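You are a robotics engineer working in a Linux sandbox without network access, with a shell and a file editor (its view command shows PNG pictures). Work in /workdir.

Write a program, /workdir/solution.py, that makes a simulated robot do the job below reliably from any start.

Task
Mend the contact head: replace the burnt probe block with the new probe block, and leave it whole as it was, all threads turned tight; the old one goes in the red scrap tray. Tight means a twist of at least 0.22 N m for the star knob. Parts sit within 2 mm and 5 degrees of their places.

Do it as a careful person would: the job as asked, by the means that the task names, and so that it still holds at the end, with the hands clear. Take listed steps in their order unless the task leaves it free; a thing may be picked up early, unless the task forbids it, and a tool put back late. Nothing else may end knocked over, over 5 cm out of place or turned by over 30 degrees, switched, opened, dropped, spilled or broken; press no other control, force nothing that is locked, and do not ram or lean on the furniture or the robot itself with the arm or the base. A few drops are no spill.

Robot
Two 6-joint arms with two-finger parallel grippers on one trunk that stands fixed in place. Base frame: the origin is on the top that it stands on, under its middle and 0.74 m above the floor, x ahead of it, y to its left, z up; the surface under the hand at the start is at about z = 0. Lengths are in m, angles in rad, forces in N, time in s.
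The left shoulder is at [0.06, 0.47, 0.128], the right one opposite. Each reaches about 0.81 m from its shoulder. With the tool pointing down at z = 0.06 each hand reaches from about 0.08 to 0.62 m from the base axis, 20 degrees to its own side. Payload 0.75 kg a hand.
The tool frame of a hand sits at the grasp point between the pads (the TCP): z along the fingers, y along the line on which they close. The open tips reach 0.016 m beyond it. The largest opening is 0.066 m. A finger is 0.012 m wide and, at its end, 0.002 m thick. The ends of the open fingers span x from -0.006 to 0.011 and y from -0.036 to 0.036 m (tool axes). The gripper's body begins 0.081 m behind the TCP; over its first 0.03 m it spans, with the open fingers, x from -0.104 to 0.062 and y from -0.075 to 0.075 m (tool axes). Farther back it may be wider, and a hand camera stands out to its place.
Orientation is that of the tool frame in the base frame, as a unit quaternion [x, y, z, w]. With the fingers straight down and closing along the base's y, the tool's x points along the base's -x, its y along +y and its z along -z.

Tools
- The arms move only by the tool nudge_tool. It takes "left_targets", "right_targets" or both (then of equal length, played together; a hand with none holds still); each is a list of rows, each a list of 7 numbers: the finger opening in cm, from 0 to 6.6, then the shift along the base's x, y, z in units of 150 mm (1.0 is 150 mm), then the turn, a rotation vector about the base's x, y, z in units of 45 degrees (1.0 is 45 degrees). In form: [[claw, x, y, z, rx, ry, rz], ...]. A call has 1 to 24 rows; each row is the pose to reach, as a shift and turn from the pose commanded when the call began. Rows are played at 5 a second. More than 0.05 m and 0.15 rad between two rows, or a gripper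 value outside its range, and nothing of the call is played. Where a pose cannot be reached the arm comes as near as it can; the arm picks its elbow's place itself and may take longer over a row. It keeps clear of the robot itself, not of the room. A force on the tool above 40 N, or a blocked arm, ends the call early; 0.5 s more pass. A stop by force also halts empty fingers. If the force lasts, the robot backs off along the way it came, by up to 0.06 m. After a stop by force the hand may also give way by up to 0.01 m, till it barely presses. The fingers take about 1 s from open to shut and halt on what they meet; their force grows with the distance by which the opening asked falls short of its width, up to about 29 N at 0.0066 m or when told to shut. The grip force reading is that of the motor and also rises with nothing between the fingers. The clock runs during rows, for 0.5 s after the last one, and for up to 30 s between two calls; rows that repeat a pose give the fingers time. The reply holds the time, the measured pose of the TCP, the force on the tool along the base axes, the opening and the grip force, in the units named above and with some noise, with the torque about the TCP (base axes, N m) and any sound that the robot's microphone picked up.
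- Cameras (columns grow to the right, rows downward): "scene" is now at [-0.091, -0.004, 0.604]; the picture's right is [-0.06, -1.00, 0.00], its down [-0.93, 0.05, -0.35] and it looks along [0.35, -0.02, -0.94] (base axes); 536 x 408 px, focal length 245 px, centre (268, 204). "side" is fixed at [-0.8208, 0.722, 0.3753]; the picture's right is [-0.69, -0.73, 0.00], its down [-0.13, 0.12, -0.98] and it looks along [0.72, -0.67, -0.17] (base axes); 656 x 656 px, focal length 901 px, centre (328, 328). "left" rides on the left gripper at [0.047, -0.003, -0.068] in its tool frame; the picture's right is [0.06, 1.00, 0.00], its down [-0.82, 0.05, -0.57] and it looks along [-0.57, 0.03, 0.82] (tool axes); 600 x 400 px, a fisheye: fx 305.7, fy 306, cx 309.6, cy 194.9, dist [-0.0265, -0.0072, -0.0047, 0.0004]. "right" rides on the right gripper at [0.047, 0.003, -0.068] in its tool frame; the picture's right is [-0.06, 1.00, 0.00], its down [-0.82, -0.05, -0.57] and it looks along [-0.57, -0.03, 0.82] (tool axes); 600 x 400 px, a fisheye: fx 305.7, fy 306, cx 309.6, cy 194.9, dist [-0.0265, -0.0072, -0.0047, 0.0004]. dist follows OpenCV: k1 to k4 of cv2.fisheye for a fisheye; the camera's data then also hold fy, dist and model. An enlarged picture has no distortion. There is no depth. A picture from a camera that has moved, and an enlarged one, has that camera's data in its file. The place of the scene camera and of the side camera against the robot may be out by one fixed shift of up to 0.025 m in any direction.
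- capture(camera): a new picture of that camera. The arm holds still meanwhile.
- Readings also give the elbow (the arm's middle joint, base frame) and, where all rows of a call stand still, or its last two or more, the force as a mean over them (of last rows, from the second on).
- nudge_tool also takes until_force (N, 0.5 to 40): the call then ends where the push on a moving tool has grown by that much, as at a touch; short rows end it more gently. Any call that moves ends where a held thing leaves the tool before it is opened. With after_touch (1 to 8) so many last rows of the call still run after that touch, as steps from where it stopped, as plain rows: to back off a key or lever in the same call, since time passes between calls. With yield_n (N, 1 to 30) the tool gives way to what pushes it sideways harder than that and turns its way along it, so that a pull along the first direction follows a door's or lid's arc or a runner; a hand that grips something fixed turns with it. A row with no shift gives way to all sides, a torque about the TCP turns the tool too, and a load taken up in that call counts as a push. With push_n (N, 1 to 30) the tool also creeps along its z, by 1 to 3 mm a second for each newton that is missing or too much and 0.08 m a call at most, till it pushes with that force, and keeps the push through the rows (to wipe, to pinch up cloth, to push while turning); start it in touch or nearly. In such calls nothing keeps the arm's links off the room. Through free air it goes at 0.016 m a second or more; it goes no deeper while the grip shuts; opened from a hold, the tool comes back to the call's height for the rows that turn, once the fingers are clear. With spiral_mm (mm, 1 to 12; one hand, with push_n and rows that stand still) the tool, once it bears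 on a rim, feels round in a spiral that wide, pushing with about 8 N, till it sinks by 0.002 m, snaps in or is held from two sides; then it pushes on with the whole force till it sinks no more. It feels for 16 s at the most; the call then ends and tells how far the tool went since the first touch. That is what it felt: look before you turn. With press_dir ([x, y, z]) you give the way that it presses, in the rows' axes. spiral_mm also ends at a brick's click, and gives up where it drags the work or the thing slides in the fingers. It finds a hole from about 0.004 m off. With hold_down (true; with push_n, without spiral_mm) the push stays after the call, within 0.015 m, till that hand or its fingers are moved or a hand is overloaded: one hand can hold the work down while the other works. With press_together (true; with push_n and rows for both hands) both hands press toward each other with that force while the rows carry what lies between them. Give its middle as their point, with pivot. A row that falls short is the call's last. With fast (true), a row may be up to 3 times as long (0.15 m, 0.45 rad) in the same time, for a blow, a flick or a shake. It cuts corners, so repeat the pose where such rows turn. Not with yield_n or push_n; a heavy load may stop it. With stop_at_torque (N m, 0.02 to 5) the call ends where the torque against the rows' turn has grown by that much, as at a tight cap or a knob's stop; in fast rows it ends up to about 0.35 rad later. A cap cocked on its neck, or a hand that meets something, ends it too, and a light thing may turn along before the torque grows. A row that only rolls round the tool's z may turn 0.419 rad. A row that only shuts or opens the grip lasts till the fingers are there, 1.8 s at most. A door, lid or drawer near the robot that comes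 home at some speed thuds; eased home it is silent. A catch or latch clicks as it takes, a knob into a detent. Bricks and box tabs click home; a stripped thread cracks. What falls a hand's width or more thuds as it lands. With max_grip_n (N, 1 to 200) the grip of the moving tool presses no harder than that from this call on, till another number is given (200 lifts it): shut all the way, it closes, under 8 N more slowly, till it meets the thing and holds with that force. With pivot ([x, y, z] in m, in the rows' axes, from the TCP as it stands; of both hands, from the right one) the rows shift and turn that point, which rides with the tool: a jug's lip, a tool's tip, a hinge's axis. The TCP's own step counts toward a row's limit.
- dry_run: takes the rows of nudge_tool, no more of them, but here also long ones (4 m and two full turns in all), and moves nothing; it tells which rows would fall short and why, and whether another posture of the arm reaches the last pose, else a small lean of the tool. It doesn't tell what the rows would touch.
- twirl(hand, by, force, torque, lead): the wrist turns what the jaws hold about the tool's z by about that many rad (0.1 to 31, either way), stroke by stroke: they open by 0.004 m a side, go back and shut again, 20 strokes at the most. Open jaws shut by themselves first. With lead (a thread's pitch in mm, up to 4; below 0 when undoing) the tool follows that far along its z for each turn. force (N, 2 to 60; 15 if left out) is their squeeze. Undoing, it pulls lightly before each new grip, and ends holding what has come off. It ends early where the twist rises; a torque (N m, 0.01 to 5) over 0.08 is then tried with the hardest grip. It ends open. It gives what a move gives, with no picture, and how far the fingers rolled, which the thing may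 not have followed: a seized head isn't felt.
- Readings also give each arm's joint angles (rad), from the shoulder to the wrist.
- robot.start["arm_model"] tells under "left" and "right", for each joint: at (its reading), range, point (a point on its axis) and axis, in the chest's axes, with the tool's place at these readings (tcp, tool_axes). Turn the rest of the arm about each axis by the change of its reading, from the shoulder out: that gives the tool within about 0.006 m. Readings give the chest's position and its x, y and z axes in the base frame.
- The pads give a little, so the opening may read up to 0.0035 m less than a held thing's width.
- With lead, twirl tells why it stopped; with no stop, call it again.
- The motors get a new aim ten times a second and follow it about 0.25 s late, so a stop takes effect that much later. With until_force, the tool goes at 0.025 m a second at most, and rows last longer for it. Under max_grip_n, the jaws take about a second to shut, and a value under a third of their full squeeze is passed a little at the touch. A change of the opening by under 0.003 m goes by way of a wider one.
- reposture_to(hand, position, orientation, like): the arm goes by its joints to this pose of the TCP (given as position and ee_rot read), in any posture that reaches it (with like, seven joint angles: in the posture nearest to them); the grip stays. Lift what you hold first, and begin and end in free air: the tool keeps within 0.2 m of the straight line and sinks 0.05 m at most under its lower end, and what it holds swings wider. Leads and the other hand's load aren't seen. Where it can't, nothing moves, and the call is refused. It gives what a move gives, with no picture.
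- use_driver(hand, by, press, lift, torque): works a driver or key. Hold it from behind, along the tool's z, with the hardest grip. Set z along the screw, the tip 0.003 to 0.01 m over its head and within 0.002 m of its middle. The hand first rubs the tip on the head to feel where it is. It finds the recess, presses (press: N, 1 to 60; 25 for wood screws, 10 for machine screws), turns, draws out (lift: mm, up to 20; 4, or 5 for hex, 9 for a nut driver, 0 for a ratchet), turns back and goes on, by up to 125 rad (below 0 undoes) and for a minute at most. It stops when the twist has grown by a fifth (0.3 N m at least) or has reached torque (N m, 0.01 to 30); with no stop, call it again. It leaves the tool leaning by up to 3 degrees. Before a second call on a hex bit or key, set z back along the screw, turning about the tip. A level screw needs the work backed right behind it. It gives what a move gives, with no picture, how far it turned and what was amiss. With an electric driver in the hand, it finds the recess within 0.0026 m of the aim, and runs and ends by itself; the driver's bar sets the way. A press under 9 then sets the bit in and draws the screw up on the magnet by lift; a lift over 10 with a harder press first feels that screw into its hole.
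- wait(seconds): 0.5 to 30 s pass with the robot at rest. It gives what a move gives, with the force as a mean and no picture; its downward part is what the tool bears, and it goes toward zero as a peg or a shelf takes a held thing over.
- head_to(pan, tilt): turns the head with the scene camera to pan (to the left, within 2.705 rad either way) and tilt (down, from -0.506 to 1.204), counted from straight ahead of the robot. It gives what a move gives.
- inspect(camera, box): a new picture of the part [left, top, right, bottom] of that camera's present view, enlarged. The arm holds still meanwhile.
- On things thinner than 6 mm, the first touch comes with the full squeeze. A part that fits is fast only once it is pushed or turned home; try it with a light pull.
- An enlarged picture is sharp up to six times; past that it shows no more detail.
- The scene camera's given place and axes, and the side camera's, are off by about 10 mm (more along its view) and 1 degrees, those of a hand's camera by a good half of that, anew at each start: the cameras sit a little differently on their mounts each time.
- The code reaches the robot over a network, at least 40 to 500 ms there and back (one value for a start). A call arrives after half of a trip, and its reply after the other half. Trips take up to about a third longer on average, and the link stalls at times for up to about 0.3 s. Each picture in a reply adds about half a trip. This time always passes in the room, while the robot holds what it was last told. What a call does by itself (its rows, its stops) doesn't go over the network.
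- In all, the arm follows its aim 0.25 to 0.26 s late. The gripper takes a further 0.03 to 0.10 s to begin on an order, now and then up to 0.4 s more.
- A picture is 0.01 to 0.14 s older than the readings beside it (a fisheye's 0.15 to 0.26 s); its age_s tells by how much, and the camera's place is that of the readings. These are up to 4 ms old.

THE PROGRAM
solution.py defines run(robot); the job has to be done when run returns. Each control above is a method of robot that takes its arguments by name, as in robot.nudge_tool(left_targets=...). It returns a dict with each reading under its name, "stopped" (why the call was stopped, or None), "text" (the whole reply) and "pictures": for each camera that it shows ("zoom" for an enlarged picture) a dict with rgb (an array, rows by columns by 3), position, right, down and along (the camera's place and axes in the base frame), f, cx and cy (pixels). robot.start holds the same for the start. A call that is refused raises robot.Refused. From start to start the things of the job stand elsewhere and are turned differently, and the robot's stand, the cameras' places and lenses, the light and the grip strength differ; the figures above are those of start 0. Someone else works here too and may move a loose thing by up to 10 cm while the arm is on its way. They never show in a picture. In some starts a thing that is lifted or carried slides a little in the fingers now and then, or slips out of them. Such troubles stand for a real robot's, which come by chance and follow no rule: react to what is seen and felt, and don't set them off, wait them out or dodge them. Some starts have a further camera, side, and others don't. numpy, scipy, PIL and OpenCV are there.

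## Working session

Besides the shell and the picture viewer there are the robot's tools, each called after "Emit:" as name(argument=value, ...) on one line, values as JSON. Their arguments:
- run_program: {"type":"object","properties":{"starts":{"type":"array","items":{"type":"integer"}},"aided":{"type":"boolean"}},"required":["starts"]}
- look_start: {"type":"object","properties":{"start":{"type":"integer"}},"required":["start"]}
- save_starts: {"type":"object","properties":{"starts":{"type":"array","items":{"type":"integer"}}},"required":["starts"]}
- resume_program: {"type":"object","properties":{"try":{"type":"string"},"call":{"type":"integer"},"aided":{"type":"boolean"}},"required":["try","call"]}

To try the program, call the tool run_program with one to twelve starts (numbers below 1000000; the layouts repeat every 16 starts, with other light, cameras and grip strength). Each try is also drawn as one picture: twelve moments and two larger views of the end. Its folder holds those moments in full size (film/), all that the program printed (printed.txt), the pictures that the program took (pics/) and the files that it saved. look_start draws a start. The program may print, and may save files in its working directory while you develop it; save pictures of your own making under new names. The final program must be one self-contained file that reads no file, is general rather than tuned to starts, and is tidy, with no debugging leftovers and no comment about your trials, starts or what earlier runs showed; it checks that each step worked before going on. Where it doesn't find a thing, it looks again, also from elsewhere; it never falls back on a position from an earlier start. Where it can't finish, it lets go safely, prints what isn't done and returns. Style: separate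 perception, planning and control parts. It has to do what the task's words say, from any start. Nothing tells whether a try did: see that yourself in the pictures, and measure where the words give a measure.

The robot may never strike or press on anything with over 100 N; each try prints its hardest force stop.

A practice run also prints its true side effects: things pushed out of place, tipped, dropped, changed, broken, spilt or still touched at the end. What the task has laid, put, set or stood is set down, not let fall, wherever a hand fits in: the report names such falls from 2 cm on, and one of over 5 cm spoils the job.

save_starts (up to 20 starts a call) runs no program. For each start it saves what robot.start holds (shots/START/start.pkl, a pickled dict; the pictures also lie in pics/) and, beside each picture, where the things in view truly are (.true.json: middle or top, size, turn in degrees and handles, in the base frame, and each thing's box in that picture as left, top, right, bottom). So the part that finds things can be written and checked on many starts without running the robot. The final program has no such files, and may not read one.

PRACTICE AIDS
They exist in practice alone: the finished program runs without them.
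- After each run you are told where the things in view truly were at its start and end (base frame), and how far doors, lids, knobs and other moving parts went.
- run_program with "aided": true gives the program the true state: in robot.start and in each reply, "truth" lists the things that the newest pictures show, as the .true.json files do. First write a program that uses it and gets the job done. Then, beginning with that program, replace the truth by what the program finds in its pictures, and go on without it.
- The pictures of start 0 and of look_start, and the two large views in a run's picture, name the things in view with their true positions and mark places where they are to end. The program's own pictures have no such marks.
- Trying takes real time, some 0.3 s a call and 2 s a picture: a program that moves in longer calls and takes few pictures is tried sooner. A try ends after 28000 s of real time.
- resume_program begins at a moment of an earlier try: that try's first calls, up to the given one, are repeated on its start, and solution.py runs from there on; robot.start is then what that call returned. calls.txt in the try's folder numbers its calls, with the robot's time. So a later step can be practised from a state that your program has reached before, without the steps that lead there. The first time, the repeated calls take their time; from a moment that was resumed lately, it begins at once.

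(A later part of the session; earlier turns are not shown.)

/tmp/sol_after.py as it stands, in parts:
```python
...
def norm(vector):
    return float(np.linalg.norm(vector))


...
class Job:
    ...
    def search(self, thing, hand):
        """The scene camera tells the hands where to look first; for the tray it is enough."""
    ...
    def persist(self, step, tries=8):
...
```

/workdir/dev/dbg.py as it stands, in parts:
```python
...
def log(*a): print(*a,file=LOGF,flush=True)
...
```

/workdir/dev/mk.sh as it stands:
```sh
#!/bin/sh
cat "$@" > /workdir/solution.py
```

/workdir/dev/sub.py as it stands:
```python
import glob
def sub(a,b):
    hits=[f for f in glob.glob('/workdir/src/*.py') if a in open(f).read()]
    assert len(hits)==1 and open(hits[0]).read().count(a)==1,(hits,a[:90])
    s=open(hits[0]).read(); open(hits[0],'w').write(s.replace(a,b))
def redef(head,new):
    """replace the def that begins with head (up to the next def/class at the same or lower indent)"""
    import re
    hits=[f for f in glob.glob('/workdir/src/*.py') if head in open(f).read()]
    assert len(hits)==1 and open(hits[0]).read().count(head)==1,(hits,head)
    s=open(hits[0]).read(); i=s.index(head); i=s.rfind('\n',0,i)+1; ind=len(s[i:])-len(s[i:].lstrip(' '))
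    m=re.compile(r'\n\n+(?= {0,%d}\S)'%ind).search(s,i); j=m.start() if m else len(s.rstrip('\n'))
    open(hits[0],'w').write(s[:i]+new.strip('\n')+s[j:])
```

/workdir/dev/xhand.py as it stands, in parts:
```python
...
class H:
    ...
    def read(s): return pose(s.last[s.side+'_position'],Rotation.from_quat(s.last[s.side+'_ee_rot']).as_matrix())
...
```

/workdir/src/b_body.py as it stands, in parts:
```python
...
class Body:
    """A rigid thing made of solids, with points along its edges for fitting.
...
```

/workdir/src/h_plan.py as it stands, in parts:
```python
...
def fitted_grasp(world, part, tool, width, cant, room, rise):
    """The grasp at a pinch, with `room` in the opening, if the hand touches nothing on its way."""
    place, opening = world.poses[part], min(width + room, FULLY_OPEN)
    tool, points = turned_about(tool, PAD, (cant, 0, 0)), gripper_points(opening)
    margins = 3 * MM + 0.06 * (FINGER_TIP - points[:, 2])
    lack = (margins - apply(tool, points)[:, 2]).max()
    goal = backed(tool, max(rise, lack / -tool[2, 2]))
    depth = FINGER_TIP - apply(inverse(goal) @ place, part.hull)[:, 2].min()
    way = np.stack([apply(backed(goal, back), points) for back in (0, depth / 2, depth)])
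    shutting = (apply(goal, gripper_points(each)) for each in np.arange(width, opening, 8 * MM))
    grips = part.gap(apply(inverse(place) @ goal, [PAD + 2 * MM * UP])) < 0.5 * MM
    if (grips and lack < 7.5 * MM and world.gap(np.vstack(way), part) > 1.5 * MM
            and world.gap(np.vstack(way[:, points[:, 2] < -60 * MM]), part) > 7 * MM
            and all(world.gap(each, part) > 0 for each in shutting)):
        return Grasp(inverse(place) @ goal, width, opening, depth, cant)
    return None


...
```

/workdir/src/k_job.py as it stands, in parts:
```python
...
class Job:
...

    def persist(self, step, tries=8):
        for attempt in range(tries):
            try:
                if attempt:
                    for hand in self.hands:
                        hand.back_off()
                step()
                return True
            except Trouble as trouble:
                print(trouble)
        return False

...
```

Emit:
run_program(starts=[104,70,71,72,73,74,75,76], aided=true)

```text
start 104: the program ran to its end; ended at 988 s after 990 calls; force stops 0; side effects: none; picture: runs/037_start104/film.png
truly, at the start (base frame, m): new probe block middle [0.103, -0.296, 0.017], turned -143.0 degrees; clamp bar middle [0.18, -0.077, 0.054], turned -90.0 degrees; star knob middle [0.18, -0.074, 0.073], turned -90.0 degrees; burnt probe block middle [0.18, -0.022, 0.051], turned -90.0 degrees; scrap tray top [0.175, 0.2, 0.004], turned -90.0 degrees; leaflet middle [0.475, -0.081, 0.133], turned -83.0 degrees; red scrap tray middle [0.175, 0.2, 0.018], turned -90.0 degrees
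truly, at the end (base frame, m): new probe block middle [0.18, -0.022, 0.051], turned -90.0 degrees; clamp bar middle [0.179, -0.077, 0.054], turned -89.0 degrees; star knob middle [0.18, -0.074, 0.072], turned -72.0 degrees; burnt probe block middle [0.176, 0.201, 0.021], turned -82.0 degrees; scrap tray top [0.175, 0.2, 0.004], turned -90.0 degrees; red scrap tray middle [0.175, 0.2, 0.018], turned -90.0 degrees; leaflet middle [0.476, -0.08, 0.133], turned -83.0 degrees
the clamp bar slipped out of the fingers
the burnt probe block slipped out of the fingers
the star knob slipped out of the fingers
the star knob is tight at about 0.53 N m
the contact head is mended

start 70: the program ran to its end; ended at 1218 s after 823 calls; force stops 0; side effects: none; picture: runs/037_start70/film.png
truly, at the start (base frame, m): new probe block middle [0.304, -0.006, 0.017], turned -11.0 degrees; clamp bar middle [0.18, -0.077, 0.054], turned -90.0 degrees; star knob middle [0.18, -0.074, 0.073], turned -90.0 degrees; burnt probe block middle [0.18, -0.022, 0.051], turned -90.0 degrees; scrap tray top [0.175, 0.2, 0.004], turned -90.0 degrees; leaflet middle [0.484, -0.122, 0.133], turned -87.0 degrees; red scrap tray middle [0.175, 0.2, 0.018], turned -90.0 degrees
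truly, at the end (base frame, m): new probe block middle [0.18, -0.022, 0.051], turned -90.0 degrees; clamp bar middle [0.18, -0.077, 0.054], turned -90.0 degrees; star knob middle [0.18, -0.074, 0.072], turned 95.0 degrees; burnt probe block middle [0.172, 0.213, 0.021], turned 30.0 degrees; scrap tray top [0.172, 0.213, 0.004], turned -91.0 degrees; red scrap tray middle [0.172, 0.213, 0.018], turned -91.0 degrees; leaflet middle [0.484, -0.122, 0.133], turned -87.0 degrees
the clamp bar slipped out of the fingers
the burnt probe block slipped out of the fingers
the new probe block slipped out of the fingers
the star knob is tight at about 0.45 N m
the contact head is mended

start 71: the program ran to its end; ended at 887 s after 716 calls; force stops 0; side effects: none; picture: runs/037_start71/film.png
truly, at the start (base frame, m): new probe block middle [0.055, -0.232, 0.017], turned -66.0 degrees; clamp bar middle [0.18, -0.077, 0.054], turned -90.0 degrees; star knob middle [0.18, -0.074, 0.073], turned -90.0 degrees; burnt probe block middle [0.18, -0.022, 0.051], turned -90.0 degrees; scrap tray top [0.175, 0.2, 0.004], turned -90.0 degrees; leaflet middle [0.449, -0.127, 0.133], turned -77.0 degrees; red scrap tray middle [0.175, 0.2, 0.018], turned -90.0 degrees
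truly, at the end (base frame, m): new probe block middle [0.18, -0.022, 0.051], turned -90.0 degrees; clamp bar middle [0.18, -0.077, 0.054], turned -91.0 degrees; star knob middle [0.18, -0.074, 0.072], turned 115.0 degrees; burnt probe block middle [0.178, 0.205, 0.024], turned 71.0 degrees; scrap tray top [0.179, 0.21, 0.004], turned -92.0 degrees; red scrap tray middle [0.179, 0.21, 0.018], turned -92.0 degrees; leaflet middle [0.449, -0.127, 0.133], turned -77.0 degrees
the clamp bar slipped out of the fingers
the burnt probe block slipped out of the fingers
the new probe block is not where it was
the new probe block slipped out of the fingers
the star knob is tight at about 0.44 N m
the contact head is mended

start 72: the program ran to its end; ended at 1096 s after 827 calls; force stops 0; side effects: none; picture: runs/037_start72/film.png
truly, at the start (base frame, m): new probe block middle [0.103, -0.296, 0.017], turned -143.0 degrees; clamp bar middle [0.18, -0.077, 0.054], turned -90.0 degrees; star knob middle [0.18, -0.074, 0.073], turned -90.0 degrees; burnt probe block middle [0.18, -0.022, 0.051], turned -90.0 degrees; scrap tray top [0.175, 0.2, 0.004], turned -90.0 degrees; leaflet middle [0.475, -0.081, 0.133], turned -83.0 degrees; red scrap tray middle [0.175, 0.2, 0.018], turned -90.0 degrees
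truly, at the end (base frame, m): new probe block middle [0.18, -0.022, 0.051], turned -90.0 degrees; clamp bar middle [0.179, -0.077, 0.054], turned -89.0 degrees; star knob middle [0.18, -0.074, 0.072], turned -140.0 degrees; burnt probe block middle [0.176, 0.199, 0.021], turned -89.0 degrees; scrap tray top [0.175, 0.2, 0.004], turned -90.0 degrees; red scrap tray middle [0.175, 0.2, 0.018], turned -90.0 degrees; leaflet middle [0.475, -0.081, 0.133], turned -83.0 degrees
the burnt probe block slipped out of the fingers
the star knob slipped out of the fingers
the right arm was stopped: a pose was out of its reach
the star knob is tight at about 0.40 N m
the contact head is mended

start 73: the program ran to its end; ended at 1075 s after 808 calls; force stops 0; side effects: none; picture: runs/037_start73/film.png
truly, at the start (base frame, m): new probe block middle [0.066, -0.182, 0.017], turned 173.0 degrees; clamp bar middle [0.18, -0.077, 0.054], turned -90.0 degrees; star knob middle [0.18, -0.074, 0.073], turned -90.0 degrees; burnt probe block middle [0.18, -0.022, 0.051], turned -90.0 degrees; scrap tray top [0.175, 0.2, 0.004], turned -90.0 degrees; leaflet middle [0.424, -0.177, 0.133], turned -96.0 degrees; red scrap tray middle [0.175, 0.2, 0.018], turned -90.0 degrees
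truly, at the end (base frame, m): new probe block middle [0.18, -0.022, 0.051], turned -90.0 degrees; clamp bar middle [0.18, -0.077, 0.054], turned -90.0 degrees; star knob middle [0.18, -0.074, 0.072], turned 171.0 degrees; burnt probe block middle [0.178, 0.202, 0.021], turned 141.0 degrees; scrap tray top [0.175, 0.2, 0.004], turned -90.0 degrees; leaflet middle [0.424, -0.177, 0.133], turned -96.0 degrees; red scrap tray middle [0.175, 0.2, 0.018], turned -90.0 degrees
the star knob slipped out of the fingers
the burnt probe block slipped out of the fingers
the new probe block is not where it was
the star knob is tight at about 0.50 N m
the contact head is mended

start 74: the program ran to its end; ended at 1334 s after 914 calls; force stops 0; side effects: none; picture: runs/037_start74/film.png
truly, at the start (base frame, m): new probe block middle [0.25, -0.272, 0.017], turned 161.0 degrees; clamp bar middle [0.18, -0.077, 0.054], turned -90.0 degrees; star knob middle [0.18, -0.074, 0.073], turned -90.0 degrees; burnt probe block middle [0.18, -0.022, 0.051], turned -90.0 degrees; scrap tray top [0.175, 0.2, 0.004], turned -90.0 degrees; leaflet middle [0.416, 0.048, 0.133], turned -88.0 degrees; red scrap tray middle [0.175, 0.2, 0.018], turned -90.0 degrees
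truly, at the end (base frame, m): new probe block middle [0.18, -0.022, 0.051], turned -90.0 degrees; clamp bar middle [0.18, -0.077, 0.054], turned -90.0 degrees; star knob middle [0.18, -0.074, 0.072], turned -123.0 degrees; burnt probe block middle [0.174, 0.197, 0.021], turned -96.0 degrees; scrap tray top [0.175, 0.2, 0.004], turned -90.0 degrees; red scrap tray middle [0.175, 0.2, 0.018], turned -90.0 degrees; leaflet middle [0.416, 0.048, 0.133], turned -88.0 degrees
the star knob slipped out of the fingers
the burnt probe block slipped out of the fingers
the new probe block slipped out of the fingers
the star knob is not where it was
the star knob is not where it was
the star knob is not where it was
the star knob is not where it was
the right arm was stopped: a pose was out of its reach
the star knob is tight at about 0.42 N m
the contact head is mended

start 75: the program ran to its end; ended at 898 s after 683 calls; force stops 0; side effects: none; picture: runs/037_start75/film.png
truly, at the start (base frame, m): new probe block middle [0.02, -0.306, 0.017], turned -29.0 degrees; clamp bar middle [0.13, -0.077, 0.054], turned -90.0 degrees; star knob middle [0.13, -0.074, 0.073], turned -90.0 degrees; burnt probe block middle [0.13, -0.022, 0.051], turned -90.0 degrees; scrap tray top [0.125, 0.2, 0.004], turned -90.0 degrees; leaflet middle [0.378, -0.156, 0.133], turned -99.0 degrees; red scrap tray middle [0.125, 0.2, 0.018], turned -90.0 degrees
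truly, at the end (base frame, m): new probe block middle [0.13, -0.022, 0.051], turned -90.0 degrees; clamp bar middle [0.13, -0.077, 0.054], turned -90.0 degrees; star knob middle [0.13, -0.074, 0.072], turned 57.0 degrees; burnt probe block middle [0.128, 0.196, 0.024], turned 84.0 degrees; scrap tray top [0.126, 0.2, 0.004], turned -90.0 degrees; leaflet middle [0.378, -0.156, 0.133], turned -99.0 degrees; red scrap tray middle [0.126, 0.2, 0.018], turned -90.0 degrees
the burnt probe block slipped out of the fingers
the burnt probe block is not where it was
the star knob is tight at about 0.40 N m
the contact head is mended

start 76: the program ran to its end; ended at 909 s after 711 calls; force stops 0; side effects: none; picture: runs/037_start76/film.png
truly, at the start (base frame, m): new probe block middle [0.092, -0.225, 0.017], turned -25.0 degrees; clamp bar middle [0.18, -0.077, 0.054], turned -90.0 degrees; star knob middle [0.18, -0.074, 0.073], turned -90.0 degrees; burnt probe block middle [0.18, -0.022, 0.051], turned -90.0 degrees; scrap tray top [0.175, 0.2, 0.004], turned -90.0 degrees; leaflet middle [0.487, -0.09, 0.133], turned -84.0 degrees; red scrap tray middle [0.175, 0.2, 0.018], turned -90.0 degrees
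truly, at the end (base frame, m): new probe block middle [0.18, -0.022, 0.051], turned -90.0 degrees; clamp bar middle [0.18, -0.077, 0.054], turned -90.0 degrees; star knob middle [0.18, -0.074, 0.072], turned 113.0 degrees; burnt probe block middle [0.221, 0.194, 0.024], turned -44.0 degrees; scrap tray top [0.179, 0.198, 0.004], turned -89.0 degrees; red scrap tray middle [0.179, 0.198, 0.018], turned -89.0 degrees; leaflet middle [0.487, -0.09, 0.133], turned -84.0 degrees
the burnt probe block slipped out of the fingers
the fingers did not get round the burnt probe block
the fingers did not get round the burnt probe block
the star knob is tight at about 0.45 N m
the contact head is mended
```

```bash
cd /workdir; for r in 70 71 75 76; do echo "== $r"; awk '/SNAP step 3/{f=1} /SNAP step 4/{f=0} f' runs/037_start$r/log.txt | awk '/DROP/{g=1} g' | grep -E "DROP|MOVED|TROUBLE|shut_on|advance|withdraw|False|recognise burnt.*0\.[89]" | grep -v "match" | sed -E 's/ g[0-9]+//; s/\| load .* true/true/' | cut -c1-150 | head -24; done
```

```text
== 70
#284 DROP burnt probe block at [ -0.4 276.5  67.8] [-0.5  0.3  0.2]
   #285 MOVED red scrap tray [-3. 14.  0.]
#285 TROUBLE the burnt probe block slipped out of the fingers
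   #296 recognise burnt probe block 0.99 186 mid [211.  87.  16.] y119 t0 true [211.  88.  17.] y119 t0
#308 advance=0 [ 26.8 158.5  35. ] [   0.    -0.3 -151.1] F[ 0.4 -1.8  0.9] w60.1 true [211.  88.  17.] y119 t0
#310 shut_on [ 26.3 158.7  33. ] [  -0.5   -0.4 -151.3] F[-0.6  0.5  2.5] w39.0 true [210.  88.  17.] y119 t0
#330 advance=0 [-10.2 280.7  46.4] [  -0.3   -0.2 -151.7] F[ 0.  -0.4  1.1] w39.0 true [171. 212.  29.] y119 t1
#335 advance=1 [ -9.3 281.8  38.3] [  -0.3   -0.  -150.7] F[-0.8  2.6  8.3] w39.0 true [172. 214.  21.] y119 t1
#341 withdraw [-10.3 281.7  70.6] [  -0.5    0.1 -150.9] F[-0.5 -1.  -1.1] w60.9 true [172. 213.  21.] y119 t0
== 71
#262 DROP burnt probe block at [ -1.6 231.3  68.6] [-0.2 -0.1  0.2]
   #263 MOVED red scrap tray [0. 3. 0.]
#263 TROUBLE the burnt probe block slipped out of the fingers
   #268 recognise burnt probe block 0.93 197 mid [115.  81.  14.] y161 t90 true [110.  86.  20.] y162 t90
   #274 recognise burnt probe block 0.93 195 mid [113.  79.  20.] y165 t90 true [110.  86.  20.] y162 t90
   #288 MOVED red scrap tray [2. 5. 0.]
#288 advance=0 [-73.6 162.   28.1] [  1.1   0.3 -16.6] F[-0.5 -0.4  1.7] w65.6 true [110.  86.  20.] y162 t90
   #291 MOVED red scrap tray [2. 2. 0.]
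#292 shut_on [-73.4 163.   24.5] [  0.8   0.1 -17.9] F[ 0.4 -2.   0.4] w59.0 true [112.  88.  20.] y162 t90
#309 advance=0 [ -4.1 278.5  35.8] [  0.9   0.1 -17.9] F[-0.1 -0.7  0.7] w59.0 true [179. 204.  30.] y161 t91
#313 advance=1 [ -4.5 279.6  29.2] [  1.1   0.1 -18. ] F[-0.9  4.  10.5] w59.0 true [178. 206.  24.] y161 t91
#319 withdraw [ -4.1 278.3  62.4] [  1.1   0.1 -17.9] F[ 0.3  1.3 -2.4] w65.9 true [178. 205.  24.] y161 t90
== 75
#270 DROP burnt probe block at [ -1.7 253.8  69.2] [-0.7 -0.1  0.2]
#271 TROUBLE the burnt probe block slipped out of the fingers
   #276 recognise burnt probe block 0.80 164 mid [160. 226.  15.] y171 t91 true [154. 224.  24.] y173 t90
   #287 sight burnt False 0.57 73 tool [0. 0. 0.] [0. 0. 0.] at [ 33.4 280.3  -0.2] [-4.7 -9.5  1.7] true [154. 224.  24.] y173 t90
   #293 sight burnt False 0.39 57 tool [0. 0. 0.] [0. 0. 0.] at [ 32.1 286.2   0.7] [ -4.7 -20.3  -5.2] true [154. 224.  24.] y173 t90
   #294 sight burnt False 0.42 62 tool [0. 0. 0.] [0. 0. 0.] at [ 32.1 286.2   0.7] [ -4.7 -20.3  -5.2] true [154. 224.  24.] y173 t90
   #294 recognise burnt probe block 0.88 158 mid [150. 209.  16.] y175 t88 true [154. 224.  24.] y173 t90
#294 TROUBLE the burnt probe block is not where it was
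#311 advance=0 [ 30.9 284.   25.2] [-1.7 -0.5 -5.6] F[-0.2  0.3  1.3] w65.7 true [154. 224.  24.] y173 t90
#315 shut_on [ 32.9 285.5  24.2] [-0.9 -1.2 -4.5] F[ 1.3 -1.3  0.2] w59.2 true [154. 226.  24.] y173 t90
   #320 load False 0.53 126 change [0. 0. 0.] [0. 0. 0.]
#332 advance=0 [  7.5 257.6  40.1] [-0.2 -2.4 -4.1] F[ 1.3 -0.9  1.2] w59.2 true [128. 196.  38.] y173 t92
#340 advance=1 [  7.  257.2  25.8] [-0.4 -1.9 -4.1] F[-1.4  3.6 11.4] w59.2 true [128. 195.  24.] y173 t91
#346 withdraw [  7.4 256.6  60. ] [-0.2 -2.  -3.9] F[ 0.4 -0.2 -1.6] w66.1 true [128. 196.  24.] y173 t90
== 76
#280 DROP burnt probe block at [ -0.5 276.5  67.8] [0.3 0.3 0.1]
#281 TROUBLE the burnt probe block slipped out of the fingers
   #286 recognise burnt probe block 0.99 134 mid [212. 181.  22.] y39 t93 true [216. 184.  24.] y38 t90
   #292 recognise burnt probe block 0.91 178 mid [217. 182.  23.] y39 t90 true [216. 184.  24.] y38 t90
#306 advance=1 [ 27.1 249.   51.7] [ -6.9 -28.2  33.3] F[-1.4 -2.3 11.1] w65.9 true [217. 181.  28.] y42 t90
#308 TROUBLE the fingers did not get round the burnt probe block
   #325 MOVED red scrap tray [ 3. -2.  0.]
#325 advance=1 [ 26.3 251.8  50.3] [ -3.7 -38.2  33.4] F[-4.   0.   9.8] w65.9 true [221. 188.  25.] y42 t89
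#327 TROUBLE the fingers did not get round the burnt probe block
```

```bash
cd /workdir && grep -E -B3 "TROUBLE (the star knob is not|the right arm)" runs/037_start74/log.txt | cut -c1-175 | head -40; echo; grep -E -B5 -A3 "TROUBLE the right arm" runs/037_start72/log.txt | cut -c1-200
```

```text
   #562 sight knob False 0.66 70 tool [0. 0. 0.] [0. 0. 0.] at [ -59.5 -303.3   25.1] [-31.5 176.    0. ] true [ 121. -376.   13.] y-99 t180
   #562 match 0.82 True
   #562 recognise star knob 0.71 71 mid [ 117. -372.   12.] y88 t174 true [ 121. -376.   13.] y-99 t180
#562 TROUBLE the star knob is not where it was
--
   #570 recognise star knob 0.72 39 mid [  45. -378.   22.] y31 t8 true [ 121. -376.   13.] y-99 t180
   #570 match 0.58 False
   #570 recognise star knob 0.77 41 mid [ 120. -370.    6.] y21 t1 true [ 121. -376.   13.] y-99 t180
#570 TROUBLE the star knob is not where it was
--
   #594 recognise star knob 0.71 32 mid [ 140. -422.   10.] y45 t8 true [ 121. -376.   13.] y-99 t180
   #594 match 0.82 False
   #594 recognise star knob 0.60 65 mid [ 118. -369.   12.] y-86 t179 true [ 121. -376.   13.] y-99 t180
#594 TROUBLE the star knob is not where it was
--
   #620 sight knob False 0.69 49 tool [0. 0. 0.] [0. 0. 0.] at [ -57.8 -300.7    0.9] [ 4.7 -3.6 21.2] true [ 121. -376.   13.] y-99 t180
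   #620 match 0.80 True
   #620 recognise star knob 0.76 64 mid [ 117. -368.   16.] y72 t178 true [ 121. -376.   13.] y-99 t180
#620 TROUBLE the star knob is not where it was
--
#622 >> put_on star knob t=930 real=1096
#622 >> pick star knob t=930 real=1096
   #625 cannot reach [ 120.7 -347.2   68.8] [-31.5 -25.8 -94.4] right hand would fall short: row 9, 10, 11, 12, 13, 14, 15, 16, 17, 18, 19, 20, 21, 22, 23
#627 TROUBLE the right arm was stopped: a pose was out of its reach

   #563 load True 0.89 74 change [-0.1 -0.4 -0. ] [-0.1  0.1  0.2]
#563 >> set_down t=724 real=809
#568 advance=0 [  -5.5 -137.1   39.4] [ 19.2 -34.3  56.6] F[0.5 0.1 0.2] w34.6 g33 | load [  -5.2 -137.   -50.2] [-10.7   6.2  -1. ] true [ 172. -208.   23.] y2 t16
#573 advance=1 [  -4.8 -135.1   30.1] [ 20.2 -35.8  57.7] F[-0.9  1.   6.5] w34.6 g33 | load [  -3.9 -134.3  -59.5] [-9.6  5.   0.3] true [ 171. -205.   14.] y4 t14
#573 >> release t=736 real=821
#578 TROUBLE the right arm was stopped: a pose was out of its reach
#580 SNAP step 6
#580 >> put_on star knob t=746 real=828
#580 >> pick star knob t=746 real=828
```

```bash
cd /workdir && cat > /tmp/ed.py <<'E'
exec(open('/workdir/dev/sub.py').read())
sub("def persist(self, step, tries=8):","def persist(self, step, tries=12):")
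sub('''    """The grasp at a pinch, with `room` in the opening, if the hand touches nothing on its way."""''',
    '''    """The grasp at a pinch with `room` in the opening, if nothing is in the fingers' way."""''')
E
python3 /tmp/ed.py
rm -rf old/src_v4; cp -r src old/src_v4; dev/mk.sh src/*.py dev/dbg.py; python3 -c "import solution"
```

```text
(no output)
```

Emit:
run_program(starts=[77,78,79,80,81,82,83,84,85,86], aided=true)

```text
start 77: the program ran to its end; ended at 663 s after 590 calls; force stops 0; side effects: none; picture: runs/038_start77/film.png
truly, at the start (base frame, m): new probe block middle [0.173, -0.227, 0.017], turned -75.0 degrees; clamp bar middle [0.13, -0.027, 0.054], turned -90.0 degrees; star knob middle [0.13, -0.024, 0.073], turned -90.0 degrees; burnt probe block middle [0.13, 0.028, 0.051], turned -90.0 degrees; scrap tray top [0.125, 0.25, 0.004], turned -90.0 degrees; leaflet middle [0.359, -0.019, 0.133], turned -97.0 degrees; red scrap tray middle [0.125, 0.25, 0.018], turned -90.0 degrees
truly, at the end (base frame, m): new probe block middle [0.13, 0.028, 0.051], turned -90.0 degrees; clamp bar middle [0.13, -0.027, 0.054], turned -90.0 degrees; star knob middle [0.13, -0.024, 0.072], turned 73.0 degrees; burnt probe block middle [0.127, 0.253, 0.021], turned -91.0 degrees; scrap tray top [0.125, 0.25, 0.004], turned -90.0 degrees; red scrap tray middle [0.125, 0.25, 0.018], turned -90.0 degrees; leaflet middle [0.359, -0.019, 0.133], turned -97.0 degrees
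the star knob is tight at about 0.42 N m
the contact head is mended

start 78: the program ran to its end; ended at 666 s after 637 calls; force stops 0; side effects: none; picture: runs/038_start78/film.png
truly, at the start (base frame, m): new probe block middle [0.117, -0.279, 0.017], turned 177.0 degrees; clamp bar middle [0.18, -0.077, 0.054], turned -90.0 degrees; star knob middle [0.18, -0.074, 0.073], turned -90.0 degrees; burnt probe block middle [0.18, -0.022, 0.051], turned -90.0 degrees; scrap tray top [0.175, 0.2, 0.004], turned -90.0 degrees; leaflet middle [0.424, -0.048, 0.133], turned -108.0 degrees; red scrap tray middle [0.175, 0.2, 0.018], turned -90.0 degrees
truly, at the end (base frame, m): new probe block middle [0.18, -0.022, 0.051], turned -90.0 degrees; clamp bar middle [0.18, -0.077, 0.054], turned -90.0 degrees; star knob middle [0.18, -0.074, 0.072], turned 114.0 degrees; burnt probe block middle [0.178, 0.206, 0.021], turned -89.0 degrees; scrap tray top [0.175, 0.2, 0.004], turned -90.0 degrees; red scrap tray middle [0.175, 0.2, 0.018], turned -90.0 degrees; leaflet middle [0.424, -0.048, 0.133], turned -108.0 degrees
the star knob is tight at about 0.41 N m
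the contact head is mended

start 79: the program ran to its end; ended at 877 s after 645 calls; force stops 0; side effects: none; picture: runs/038_start79/film.png
truly, at the start (base frame, m): new probe block middle [0.171, -0.224, 0.017], turned -88.0 degrees; clamp bar middle [0.13, -0.077, 0.054], turned -90.0 degrees; star knob middle [0.13, -0.074, 0.073], turned -90.0 degrees; burnt probe block middle [0.13, -0.022, 0.051], turned -90.0 degrees; scrap tray top [0.125, 0.2, 0.004], turned -90.0 degrees; leaflet middle [0.365, 0.068, 0.133], turned -98.0 degrees; red scrap tray middle [0.125, 0.2, 0.018], turned -90.0 degrees
truly, at the end (base frame, m): new probe block middle [0.13, -0.022, 0.051], turned -90.0 degrees; clamp bar middle [0.13, -0.077, 0.054], turned -90.0 degrees; star knob middle [0.13, -0.074, 0.072], turned 58.0 degrees; burnt probe block middle [0.125, 0.199, 0.021], turned -89.0 degrees; scrap tray top [0.125, 0.2, 0.004], turned -90.0 degrees; red scrap tray middle [0.125, 0.2, 0.018], turned -90.0 degrees; leaflet middle [0.365, 0.068, 0.133], turned -98.0 degrees
the star knob is tight at about 0.43 N m
the contact head is mended

start 80: the program ran to its end; ended at 683 s after 647 calls; force stops 0; side effects: none; picture: runs/038_start80/film.png
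truly, at the start (base frame, m): new probe block middle [0.03, -0.282, 0.017], turned -54.0 degrees; clamp bar middle [0.18, -0.077, 0.054], turned -90.0 degrees; star knob middle [0.18, -0.074, 0.073], turned -90.0 degrees; burnt probe block middle [0.18, -0.022, 0.051], turned -90.0 degrees; scrap tray top [0.175, 0.2, 0.004], turned -90.0 degrees; leaflet middle [0.424, -0.088, 0.133], turned -80.0 degrees; red scrap tray middle [0.175, 0.2, 0.018], turned -90.0 degrees
truly, at the end (base frame, m): new probe block middle [0.18, -0.022, 0.051], turned -90.0 degrees; clamp bar middle [0.18, -0.077, 0.054], turned -89.0 degrees; star knob middle [0.18, -0.074, 0.072], turned 51.0 degrees; burnt probe block middle [0.175, 0.207, 0.021], turned -89.0 degrees; scrap tray top [0.175, 0.2, 0.004], turned -90.0 degrees; red scrap tray middle [0.175, 0.2, 0.018], turned -90.0 degrees; leaflet middle [0.424, -0.088, 0.133], turned -80.0 degrees
the star knob is tight at about 0.56 N m
the contact head is mended

start 81: the program ran to its end; ended at 876 s after 677 calls; force stops 0; side effects: none; picture: runs/038_start81/film.png
truly, at the start (base frame, m): new probe block middle [0.116, -0.343, 0.017], turned 132.0 degrees; clamp bar middle [0.13, -0.077, 0.054], turned -90.0 degrees; star knob middle [0.13, -0.074, 0.073], turned -90.0 degrees; burnt probe block middle [0.13, -0.022, 0.051], turned -90.0 degrees; scrap tray top [0.125, 0.2, 0.004], turned -90.0 degrees; leaflet middle [0.406, 0.054, 0.133], turned -95.0 degrees
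truly, at the end (base frame, m): new probe block middle [0.13, -0.022, 0.051], turned -90.0 degrees; clamp bar middle [0.13, -0.077, 0.054], turned -90.0 degrees; star knob middle [0.13, -0.074, 0.072], turned -125.0 degrees; burnt probe block middle [0.126, 0.2, 0.021], turned -88.0 degrees; scrap tray top [0.125, 0.2, 0.004], turned -90.0 degrees; red scrap tray middle [0.125, 0.2, 0.018], turned -90.0 degrees; leaflet middle [0.406, 0.054, 0.133], turned -95.0 degrees
the star knob is tight at about 0.39 N m
the contact head is mended

start 82: the program ran to its end; ended at 849 s after 605 calls; force stops 0; side effects: none; picture: runs/038_start82/film.png
truly, at the start (base frame, m): new probe block middle [0.269, -0.108, 0.017], turned 34.0 degrees; clamp bar middle [0.18, -0.077, 0.054], turned -90.0 degrees; star knob middle [0.18, -0.074, 0.073], turned -90.0 degrees; burnt probe block middle [0.18, -0.022, 0.051], turned -90.0 degrees; scrap tray top [0.175, 0.2, 0.004], turned -90.0 degrees; leaflet middle [0.45, 0.044, 0.133], turned -85.0 degrees; red scrap tray middle [0.175, 0.2, 0.018], turned -90.0 degrees
truly, at the end (base frame, m): new probe block middle [0.18, -0.022, 0.051], turned -90.0 degrees; clamp bar middle [0.18, -0.077, 0.054], turned -90.0 degrees; star knob middle [0.18, -0.074, 0.072], turned 122.0 degrees; burnt probe block middle [0.175, 0.199, 0.021], turned -89.0 degrees; scrap tray top [0.175, 0.2, 0.004], turned -90.0 degrees; red scrap tray middle [0.175, 0.2, 0.018], turned -90.0 degrees; leaflet middle [0.45, 0.044, 0.133], turned -85.0 degrees
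the star knob is tight at about 0.40 N m
the contact head is mended

start 83: the program ran to its end; ended at 699 s after 641 calls; force stops 0; side effects: none; picture: runs/038_start83/film.png
truly, at the start (base frame, m): new probe block middle [0.067, -0.131, 0.017], turned -171.0 degrees; clamp bar middle [0.13, -0.027, 0.054], turned -90.0 degrees; star knob middle [0.13, -0.024, 0.073], turned -90.0 degrees; burnt probe block middle [0.13, 0.028, 0.051], turned -90.0 degrees; scrap tray top [0.125, 0.25, 0.004], turned -90.0 degrees; leaflet middle [0.346, -0.005, 0.133], turned -86.0 degrees; red scrap tray middle [0.125, 0.25, 0.018], turned -90.0 degrees
truly, at the end (base frame, m): new probe block middle [0.13, 0.028, 0.051], turned -90.0 degrees; clamp bar middle [0.13, -0.027, 0.054], turned -90.0 degrees; star knob middle [0.13, -0.024, 0.072], turned 113.0 degrees; burnt probe block middle [0.125, 0.249, 0.021], turned -89.0 degrees; scrap tray top [0.125, 0.25, 0.004], turned -90.0 degrees; red scrap tray middle [0.125, 0.25, 0.018], turned -90.0 degrees; leaflet middle [0.346, -0.005, 0.133], turned -86.0 degrees
the star knob is tight at about 0.45 N m
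the contact head is mended

start 84: the program ran to its end; ended at 696 s after 678 calls; force stops 0; side effects: none; picture: runs/038_start84/film.png
truly, at the start (base frame, m): new probe block middle [0.154, -0.125, 0.017], turned 175.0 degrees; clamp bar middle [0.18, -0.027, 0.054], turned -90.0 degrees; star knob middle [0.18, -0.024, 0.073], turned -90.0 degrees; burnt probe block middle [0.18, 0.028, 0.051], turned -90.0 degrees; scrap tray top [0.175, 0.25, 0.004], turned -90.0 degrees; red scrap tray middle [0.175, 0.25, 0.018], turned -90.0 degrees; leaflet middle [0.501, -0.021, 0.133], turned -96.0 degrees
truly, at the end (base frame, m): new probe block middle [0.18, 0.028, 0.051], turned -90.0 degrees; clamp bar middle [0.18, -0.027, 0.054], turned -90.0 degrees; star knob middle [0.18, -0.024, 0.072], turned 111.0 degrees; burnt probe block middle [0.174, 0.258, 0.021], turned -88.0 degrees; scrap tray top [0.175, 0.25, 0.004], turned -90.0 degrees; red scrap tray middle [0.175, 0.25, 0.018], turned -90.0 degrees
the star knob is tight at about 0.43 N m
the contact head is mended

start 85: the program ran to its end; ended at 722 s after 652 calls; force stops 0; side effects: none; picture: runs/038_start85/film.png
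truly, at the start (base frame, m): new probe block middle [0.163, -0.257, 0.017], turned -5.0 degrees; clamp bar middle [0.18, -0.077, 0.054], turned -90.0 degrees; star knob middle [0.18, -0.074, 0.073], turned -90.0 degrees; burnt probe block middle [0.18, -0.022, 0.051], turned -90.0 degrees; scrap tray top [0.175, 0.2, 0.004], turned -90.0 degrees; leaflet middle [0.47, -0.019, 0.133], turned -94.0 degrees; red scrap tray middle [0.175, 0.2, 0.018], turned -90.0 degrees
truly, at the end (base frame, m): new probe block middle [0.18, -0.022, 0.051], turned -90.0 degrees; clamp bar middle [0.18, -0.077, 0.054], turned -90.0 degrees; star knob middle [0.18, -0.074, 0.072], turned -164.0 degrees; burnt probe block middle [0.176, 0.201, 0.021], turned -90.0 degrees; scrap tray top [0.175, 0.2, 0.004], turned -90.0 degrees; red scrap tray middle [0.175, 0.2, 0.018], turned -90.0 degrees
the star knob is tight at about 0.39 N m
the contact head is mended

start 86: the program ran to its end; ended at 929 s after 674 calls; force stops 0; side effects: none; picture: runs/038_start86/film.png
truly, at the start (base frame, m): new probe block middle [0.304, -0.006, 0.017], turned -11.0 degrees; clamp bar middle [0.18, -0.077, 0.054], turned -90.0 degrees; star knob middle [0.18, -0.074, 0.073], turned -90.0 degrees; burnt probe block middle [0.18, -0.022, 0.051], turned -90.0 degrees; scrap tray top [0.175, 0.2, 0.004], turned -90.0 degrees; leaflet middle [0.484, -0.122, 0.133], turned -87.0 degrees; red scrap tray middle [0.175, 0.2, 0.018], turned -90.0 degrees
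truly, at the end (base frame, m): new probe block middle [0.18, -0.022, 0.051], turned -90.0 degrees; clamp bar middle [0.18, -0.077, 0.054], turned -90.0 degrees; star knob middle [0.18, -0.074, 0.072], turned 114.0 degrees; burnt probe block middle [0.174, 0.201, 0.021], turned -90.0 degrees; scrap tray top [0.175, 0.2, 0.004], turned -90.0 degrees; red scrap tray middle [0.175, 0.2, 0.018], turned -90.0 degrees; leaflet middle [0.484, -0.122, 0.133], turned -87.0 degrees
the star knob is tight at about 0.47 N m
the contact head is mended
```

```bash
cd /workdir; python3 - <<'E'
import re,glob,numpy as np,collections
ins=collections.defaultdict(list); sh=collections.defaultdict(list); F=[]
for f in sorted(glob.glob('/workdir/runs/03[248]_*/log.txt')):
    L=open(f).read().split('\n'); cur=None
    for l in L:
        if '>> insert' in l: cur=[f.split('/')[-2],0]; ins[step].append(cur)
        m=re.search(r'SNAP step (\d)',l)
        if m: step=int(m[1])
        if cur and re.match(r'#\d+ advance',l): cur[1]+=1
        if '>> release' in l or '>> stand_aside' in l: cur=None
        m=re.search(r'sight (\w+) True ([\d.]+)',l)
        if m: sh[m[1]].append(float(m[2]))
        m=re.search(r'load (True|False) ([\d.]+)',l)
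        if m: sh['load%d'%step].append(float(m[2]))
        m=re.search(r' F\[([^\]]*)\]',l)
        if m: F.append((np.linalg.norm([float(x) for x in m[1].split()]),f.split('/')[-2],l[:22]))
for k,v in ins.items(): print(k,collections.Counter(x[1] for x in v),[x for x in v if x[1]!=1])
for k,v in sh.items(): print(k,len(v),np.percentile(v,[0,2,50]).round(2))
print([(round(a),b,c) for a,b,c in sorted(F)[-5:]])
E
```

```text
4 Counter({1: 25, 2: 1}) [['032_start61', 2]]
5 Counter({1: 26}) []
6 Counter({1: 26}) []
head 1333 [0.75 0.91 0.99]
knob 712 [0.69 0.78 0.94]
load1 52 [0.76 0.77 0.95]
bar 233 [0.69 0.79 0.96]
load2 51 [0.86 0.87 0.95]
burnt 116 [0.74 0.81 0.94]
load3 52 [0.77 0.84 0.95]
tray 26 [0.6  0.68 1.  ]
new 144 [0.78 0.8  0.92]
load4 139 [0.78 0.81 0.89]
load5 130 [0.86 0.89 0.95]
load6 130 [0.68 0.74 0.95]
[(18, '032_start63', '#232 advance=1 [  91.3'), (18, '032_start56', '#344 advance=1 [ 1.4 5'), (19, '034_start67', '#302 advance=1 [ -4.1 '), (19, '032_start57', '#182 advance=1 [  -0.7'), (20, '032_start57', '#230 advance=1 [  31.8')]
```

```bash
cd /workdir; dev/mk.sh src/*.py && python3 -c "import solution" && awk 'length>100{print FNR": "length}' solution.py; grep -cE "dev only|DBG|truth|pickle|open\(" solution.py; md5sum solution.py; cp solution.py old/solution_039.py
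```

```text
0
2df09c7a4374bf9fafac4713b85d97c9  solution.py
```

Emit:
run_program(starts=[1008,1009,1010,1011,1012,1013,1014,1015,1016,1017])

```text
start 1008: the program ran to its end; ended at 800 s after 710 calls; force stops 0; side effects: none; picture: runs/039_start1008/film.png
truly, at the start (base frame, m): new probe block middle [0.03, -0.282, 0.017], turned -54.0 degrees; clamp bar middle [0.18, -0.077, 0.054], turned -90.0 degrees; star knob middle [0.18, -0.074, 0.073], turned -90.0 degrees; burnt probe block middle [0.18, -0.022, 0.051], turned -90.0 degrees; scrap tray top [0.175, 0.2, 0.004], turned -90.0 degrees; leaflet middle [0.424, -0.088, 0.133], turned -80.0 degrees; red scrap tray middle [0.175, 0.2, 0.018], turned -90.0 degrees
truly, at the end (base frame, m): new probe block middle [0.18, -0.022, 0.051], turned -90.0 degrees; clamp bar middle [0.18, -0.077, 0.054], turned -90.0 degrees; star knob middle [0.18, -0.074, 0.072], turned 113.0 degrees; burnt probe block middle [0.176, 0.2, 0.021], turned -89.0 degrees; scrap tray top [0.175, 0.2, 0.004], turned -90.0 degrees; red scrap tray middle [0.175, 0.2, 0.018], turned -90.0 degrees; leaflet middle [0.424, -0.088, 0.133], turned -80.0 degrees
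the new probe block slipped out of the fingers
the new probe block slipped out of the fingers
the star knob is tight at about 0.40 N m
the contact head is mended

start 1009: the program ran to its end; ended at 937 s after 651 calls; force stops 0; side effects: none; picture: runs/039_start1009/film.png
truly, at the start (base frame, m): new probe block middle [0.116, -0.343, 0.017], turned 132.0 degrees; clamp bar middle [0.13, -0.077, 0.054], turned -90.0 degrees; star knob middle [0.13, -0.074, 0.073], turned -90.0 degrees; burnt probe block middle [0.13, -0.022, 0.051], turned -90.0 degrees; scrap tray top [0.125, 0.2, 0.004], turned -90.0 degrees; leaflet middle [0.406, 0.054, 0.133], turned -95.0 degrees
truly, at the end (base frame, m): new probe block middle [0.13, -0.022, 0.051], turned -90.0 degrees; clamp bar middle [0.13, -0.077, 0.054], turned -90.0 degrees; star knob middle [0.13, -0.074, 0.072], turned 114.0 degrees; burnt probe block middle [0.127, 0.202, 0.021], turned -89.0 degrees; scrap tray top [0.125, 0.2, 0.004], turned -90.0 degrees; red scrap tray middle [0.125, 0.2, 0.018], turned -90.0 degrees; leaflet middle [0.406, 0.054, 0.133], turned -95.0 degrees
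the new probe block is not where it was
the star knob is tight at about 0.43 N m
the contact head is mended

start 1010: the program ran to its end; ended at 813 s after 761 calls; force stops 0; side effects: none; picture: runs/039_start1010/film.png
truly, at the start (base frame, m): new probe block middle [0.269, -0.108, 0.017], turned 34.0 degrees; clamp bar middle [0.18, -0.077, 0.054], turned -90.0 degrees; star knob middle [0.18, -0.074, 0.073], turned -90.0 degrees; burnt probe block middle [0.18, -0.022, 0.051], turned -90.0 degrees; scrap tray top [0.175, 0.2, 0.004], turned -90.0 degrees; leaflet middle [0.45, 0.044, 0.133], turned -85.0 degrees; red scrap tray middle [0.175, 0.2, 0.018], turned -90.0 degrees
truly, at the end (base frame, m): new probe block middle [0.18, -0.022, 0.051], turned -90.0 degrees; clamp bar middle [0.18, -0.077, 0.054], turned -90.0 degrees; star knob middle [0.18, -0.074, 0.072], turned 114.0 degrees; burnt probe block middle [0.185, 0.201, 0.021], turned -88.0 degrees; scrap tray top [0.175, 0.2, 0.004], turned -90.0 degrees; red scrap tray middle [0.175, 0.2, 0.018], turned -90.0 degrees
the burnt probe block slipped out of the fingers
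the clamp bar slipped out of the fingers
the star knob is tight at about 0.42 N m
the contact head is mended

start 1011: the program ran to its end; ended at 721 s after 653 calls; force stops 0; side effects: none; picture: runs/039_start1011/film.png
truly, at the start (base frame, m): new probe block middle [0.067, -0.131, 0.017], turned -171.0 degrees; clamp bar middle [0.13, -0.027, 0.054], turned -90.0 degrees; star knob middle [0.13, -0.024, 0.073], turned -90.0 degrees; burnt probe block middle [0.13, 0.028, 0.051], turned -90.0 degrees; scrap tray top [0.125, 0.25, 0.004], turned -90.0 degrees; leaflet middle [0.346, -0.005, 0.133], turned -86.0 degrees; red scrap tray middle [0.125, 0.25, 0.018], turned -90.0 degrees
truly, at the end (base frame, m): new probe block middle [0.13, 0.028, 0.051], turned -90.0 degrees; clamp bar middle [0.13, -0.027, 0.054], turned -90.0 degrees; star knob middle [0.13, -0.024, 0.072], turned 117.0 degrees; burnt probe block middle [0.128, 0.25, 0.021], turned -89.0 degrees; scrap tray top [0.125, 0.25, 0.004], turned -90.0 degrees; red scrap tray middle [0.125, 0.25, 0.018], turned -90.0 degrees; leaflet middle [0.346, -0.005, 0.133], turned -86.0 degrees
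the star knob slipped out of the fingers
the star knob is tight at about 0.39 N m
the contact head is mended

start 1012: the program ran to its end; ended at 834 s after 648 calls; force stops 0; side effects: none; picture: runs/039_start1012/film.png
truly, at the start (base frame, m): new probe block middle [0.154, -0.125, 0.017], turned 175.0 degrees; clamp bar middle [0.18, -0.027, 0.054], turned -90.0 degrees; star knob middle [0.18, -0.024, 0.073], turned -90.0 degrees; burnt probe block middle [0.18, 0.028, 0.051], turned -90.0 degrees; scrap tray top [0.175, 0.25, 0.004], turned -90.0 degrees; leaflet middle [0.501, -0.021, 0.133], turned -96.0 degrees; red scrap tray middle [0.175, 0.25, 0.018], turned -90.0 degrees
truly, at the end (base frame, m): new probe block middle [0.18, 0.028, 0.051], turned -90.0 degrees; clamp bar middle [0.18, -0.027, 0.054], turned -90.0 degrees; star knob middle [0.18, -0.024, 0.072], turned 120.0 degrees; burnt probe block middle [0.177, 0.251, 0.021], turned -88.0 degrees; scrap tray top [0.175, 0.25, 0.004], turned -90.0 degrees; red scrap tray middle [0.175, 0.25, 0.018], turned -90.0 degrees
the star knob is tight at about 0.39 N m
the contact head is mended

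start 1013: the program ran to its end; ended at 815 s after 779 calls; force stops 0; side effects: none; picture: runs/039_start1013/film.png
truly, at the start (base frame, m): new probe block middle [0.163, -0.257, 0.017], turned -5.0 degrees; clamp bar middle [0.18, -0.077, 0.054], turned -90.0 degrees; star knob middle [0.18, -0.074, 0.073], turned -90.0 degrees; burnt probe block middle [0.18, -0.022, 0.051], turned -90.0 degrees; scrap tray top [0.175, 0.2, 0.004], turned -90.0 degrees; leaflet middle [0.47, -0.019, 0.133], turned -94.0 degrees; red scrap tray middle [0.175, 0.2, 0.018], turned -90.0 degrees
truly, at the end (base frame, m): new probe block middle [0.18, -0.022, 0.051], turned -90.0 degrees; clamp bar middle [0.18, -0.077, 0.054], turned -90.0 degrees; star knob middle [0.18, -0.074, 0.072], turned 59.0 degrees; burnt probe block middle [0.176, 0.199, 0.021], turned -90.0 degrees; scrap tray top [0.175, 0.2, 0.004], turned -90.0 degrees; red scrap tray middle [0.175, 0.2, 0.018], turned -90.0 degrees
the clamp bar slipped out of the fingers
the star knob is tight at about 0.39 N m
the contact head is mended

start 1014: the program ran to its end; ended at 966 s after 703 calls; force stops 0; side effects: none; picture: runs/039_start1014/film.png
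truly, at the start (base frame, m): new probe block middle [0.304, -0.006, 0.017], turned -12.0 degrees; clamp bar middle [0.18, -0.077, 0.054], turned -90.0 degrees; star knob middle [0.18, -0.074, 0.073], turned -90.0 degrees; burnt probe block middle [0.18, -0.022, 0.051], turned -90.0 degrees; scrap tray top [0.175, 0.2, 0.004], turned -90.0 degrees; leaflet middle [0.483, -0.122, 0.133], turned -87.0 degrees; red scrap tray middle [0.175, 0.2, 0.018], turned -90.0 degrees
truly, at the end (base frame, m): new probe block middle [0.18, -0.022, 0.051], turned -90.0 degrees; clamp bar middle [0.18, -0.077, 0.054], turned -90.0 degrees; star knob middle [0.18, -0.074, 0.072], turned 114.0 degrees; burnt probe block middle [0.175, 0.207, 0.021], turned -12.0 degrees; scrap tray top [0.175, 0.208, 0.004], turned -89.0 degrees; red scrap tray middle [0.175, 0.208, 0.018], turned -89.0 degrees; leaflet middle [0.483, -0.122, 0.133], turned -87.0 degrees
the burnt probe block slipped out of the fingers
the star knob is tight at about 0.42 N m
the contact head is mended

start 1015: the program ran to its end; ended at 705 s after 638 calls; force stops 0; side effects: none; picture: runs/039_start1015/film.png
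truly, at the start (base frame, m): new probe block middle [0.055, -0.232, 0.017], turned -66.0 degrees; clamp bar middle [0.18, -0.077, 0.054], turned -90.0 degrees; star knob middle [0.18, -0.074, 0.073], turned -90.0 degrees; burnt probe block middle [0.18, -0.022, 0.051], turned -90.0 degrees; scrap tray top [0.175, 0.2, 0.004], turned -90.0 degrees; leaflet middle [0.45, -0.127, 0.133], turned -77.0 degrees; red scrap tray middle [0.175, 0.2, 0.018], turned -90.0 degrees
truly, at the end (base frame, m): new probe block middle [0.18, -0.022, 0.051], turned -90.0 degrees; clamp bar middle [0.18, -0.077, 0.054], turned -90.0 degrees; star knob middle [0.18, -0.074, 0.072], turned 119.0 degrees; burnt probe block middle [0.175, 0.2, 0.021], turned -90.0 degrees; scrap tray top [0.175, 0.2, 0.004], turned -90.0 degrees; red scrap tray middle [0.175, 0.2, 0.018], turned -90.0 degrees; leaflet middle [0.45, -0.127, 0.133], turned -77.0 degrees
the star knob is tight at about 0.38 N m
the contact head is mended

start 1016: the program ran to its end; ended at 753 s after 728 calls; force stops 0; side effects: none; picture: runs/039_start1016/film.png
truly, at the start (base frame, m): new probe block middle [0.103, -0.296, 0.017], turned -143.0 degrees; clamp bar middle [0.18, -0.077, 0.054], turned -90.0 degrees; star knob middle [0.18, -0.074, 0.073], turned -90.0 degrees; burnt probe block middle [0.18, -0.022, 0.051], turned -90.0 degrees; scrap tray top [0.175, 0.2, 0.004], turned -90.0 degrees; leaflet middle [0.475, -0.08, 0.133], turned -83.0 degrees; red scrap tray middle [0.175, 0.2, 0.018], turned -90.0 degrees
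truly, at the end (base frame, m): new probe block middle [0.18, -0.022, 0.051], turned -90.0 degrees; clamp bar middle [0.18, -0.077, 0.054], turned -90.0 degrees; star knob middle [0.18, -0.074, 0.072], turned 174.0 degrees; burnt probe block middle [0.175, 0.201, 0.021], turned -89.0 degrees; scrap tray top [0.175, 0.2, 0.004], turned -90.0 degrees; red scrap tray middle [0.175, 0.2, 0.018], turned -90.0 degrees; leaflet middle [0.475, -0.08, 0.133], turned -83.0 degrees
the new probe block slipped out of the fingers
the star knob is tight at about 0.43 N m
the contact head is mended

start 1017: the program ran to its end; ended at 782 s after 643 calls; force stops 0; side effects: none; picture: runs/039_start1017/film.png
truly, at the start (base frame, m): new probe block middle [0.066, -0.182, 0.017], turned 173.0 degrees; clamp bar middle [0.18, -0.077, 0.054], turned -90.0 degrees; star knob middle [0.18, -0.074, 0.073], turned -90.0 degrees; burnt probe block middle [0.18, -0.022, 0.051], turned -90.0 degrees; scrap tray top [0.175, 0.2, 0.004], turned -90.0 degrees; leaflet middle [0.424, -0.177, 0.133], turned -96.0 degrees; red scrap tray middle [0.175, 0.2, 0.018], turned -90.0 degrees
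truly, at the end (base frame, m): new probe block middle [0.18, -0.022, 0.051], turned -90.0 degrees; clamp bar middle [0.18, -0.077, 0.054], turned -90.0 degrees; star knob middle [0.18, -0.074, 0.072], turned 110.0 degrees; burnt probe block middle [0.174, 0.199, 0.021], turned -90.0 degrees; scrap tray top [0.175, 0.2, 0.004], turned -90.0 degrees; leaflet middle [0.424, -0.177, 0.133], turned -96.0 degrees; red scrap tray middle [0.175, 0.2, 0.018], turned -90.0 degrees
the star knob is tight at about 0.49 N m
the contact head is mended
```

```bash
cd /workdir; dev/mk.sh src/*.py dev/dbg.py
```

```text
(no output)
```

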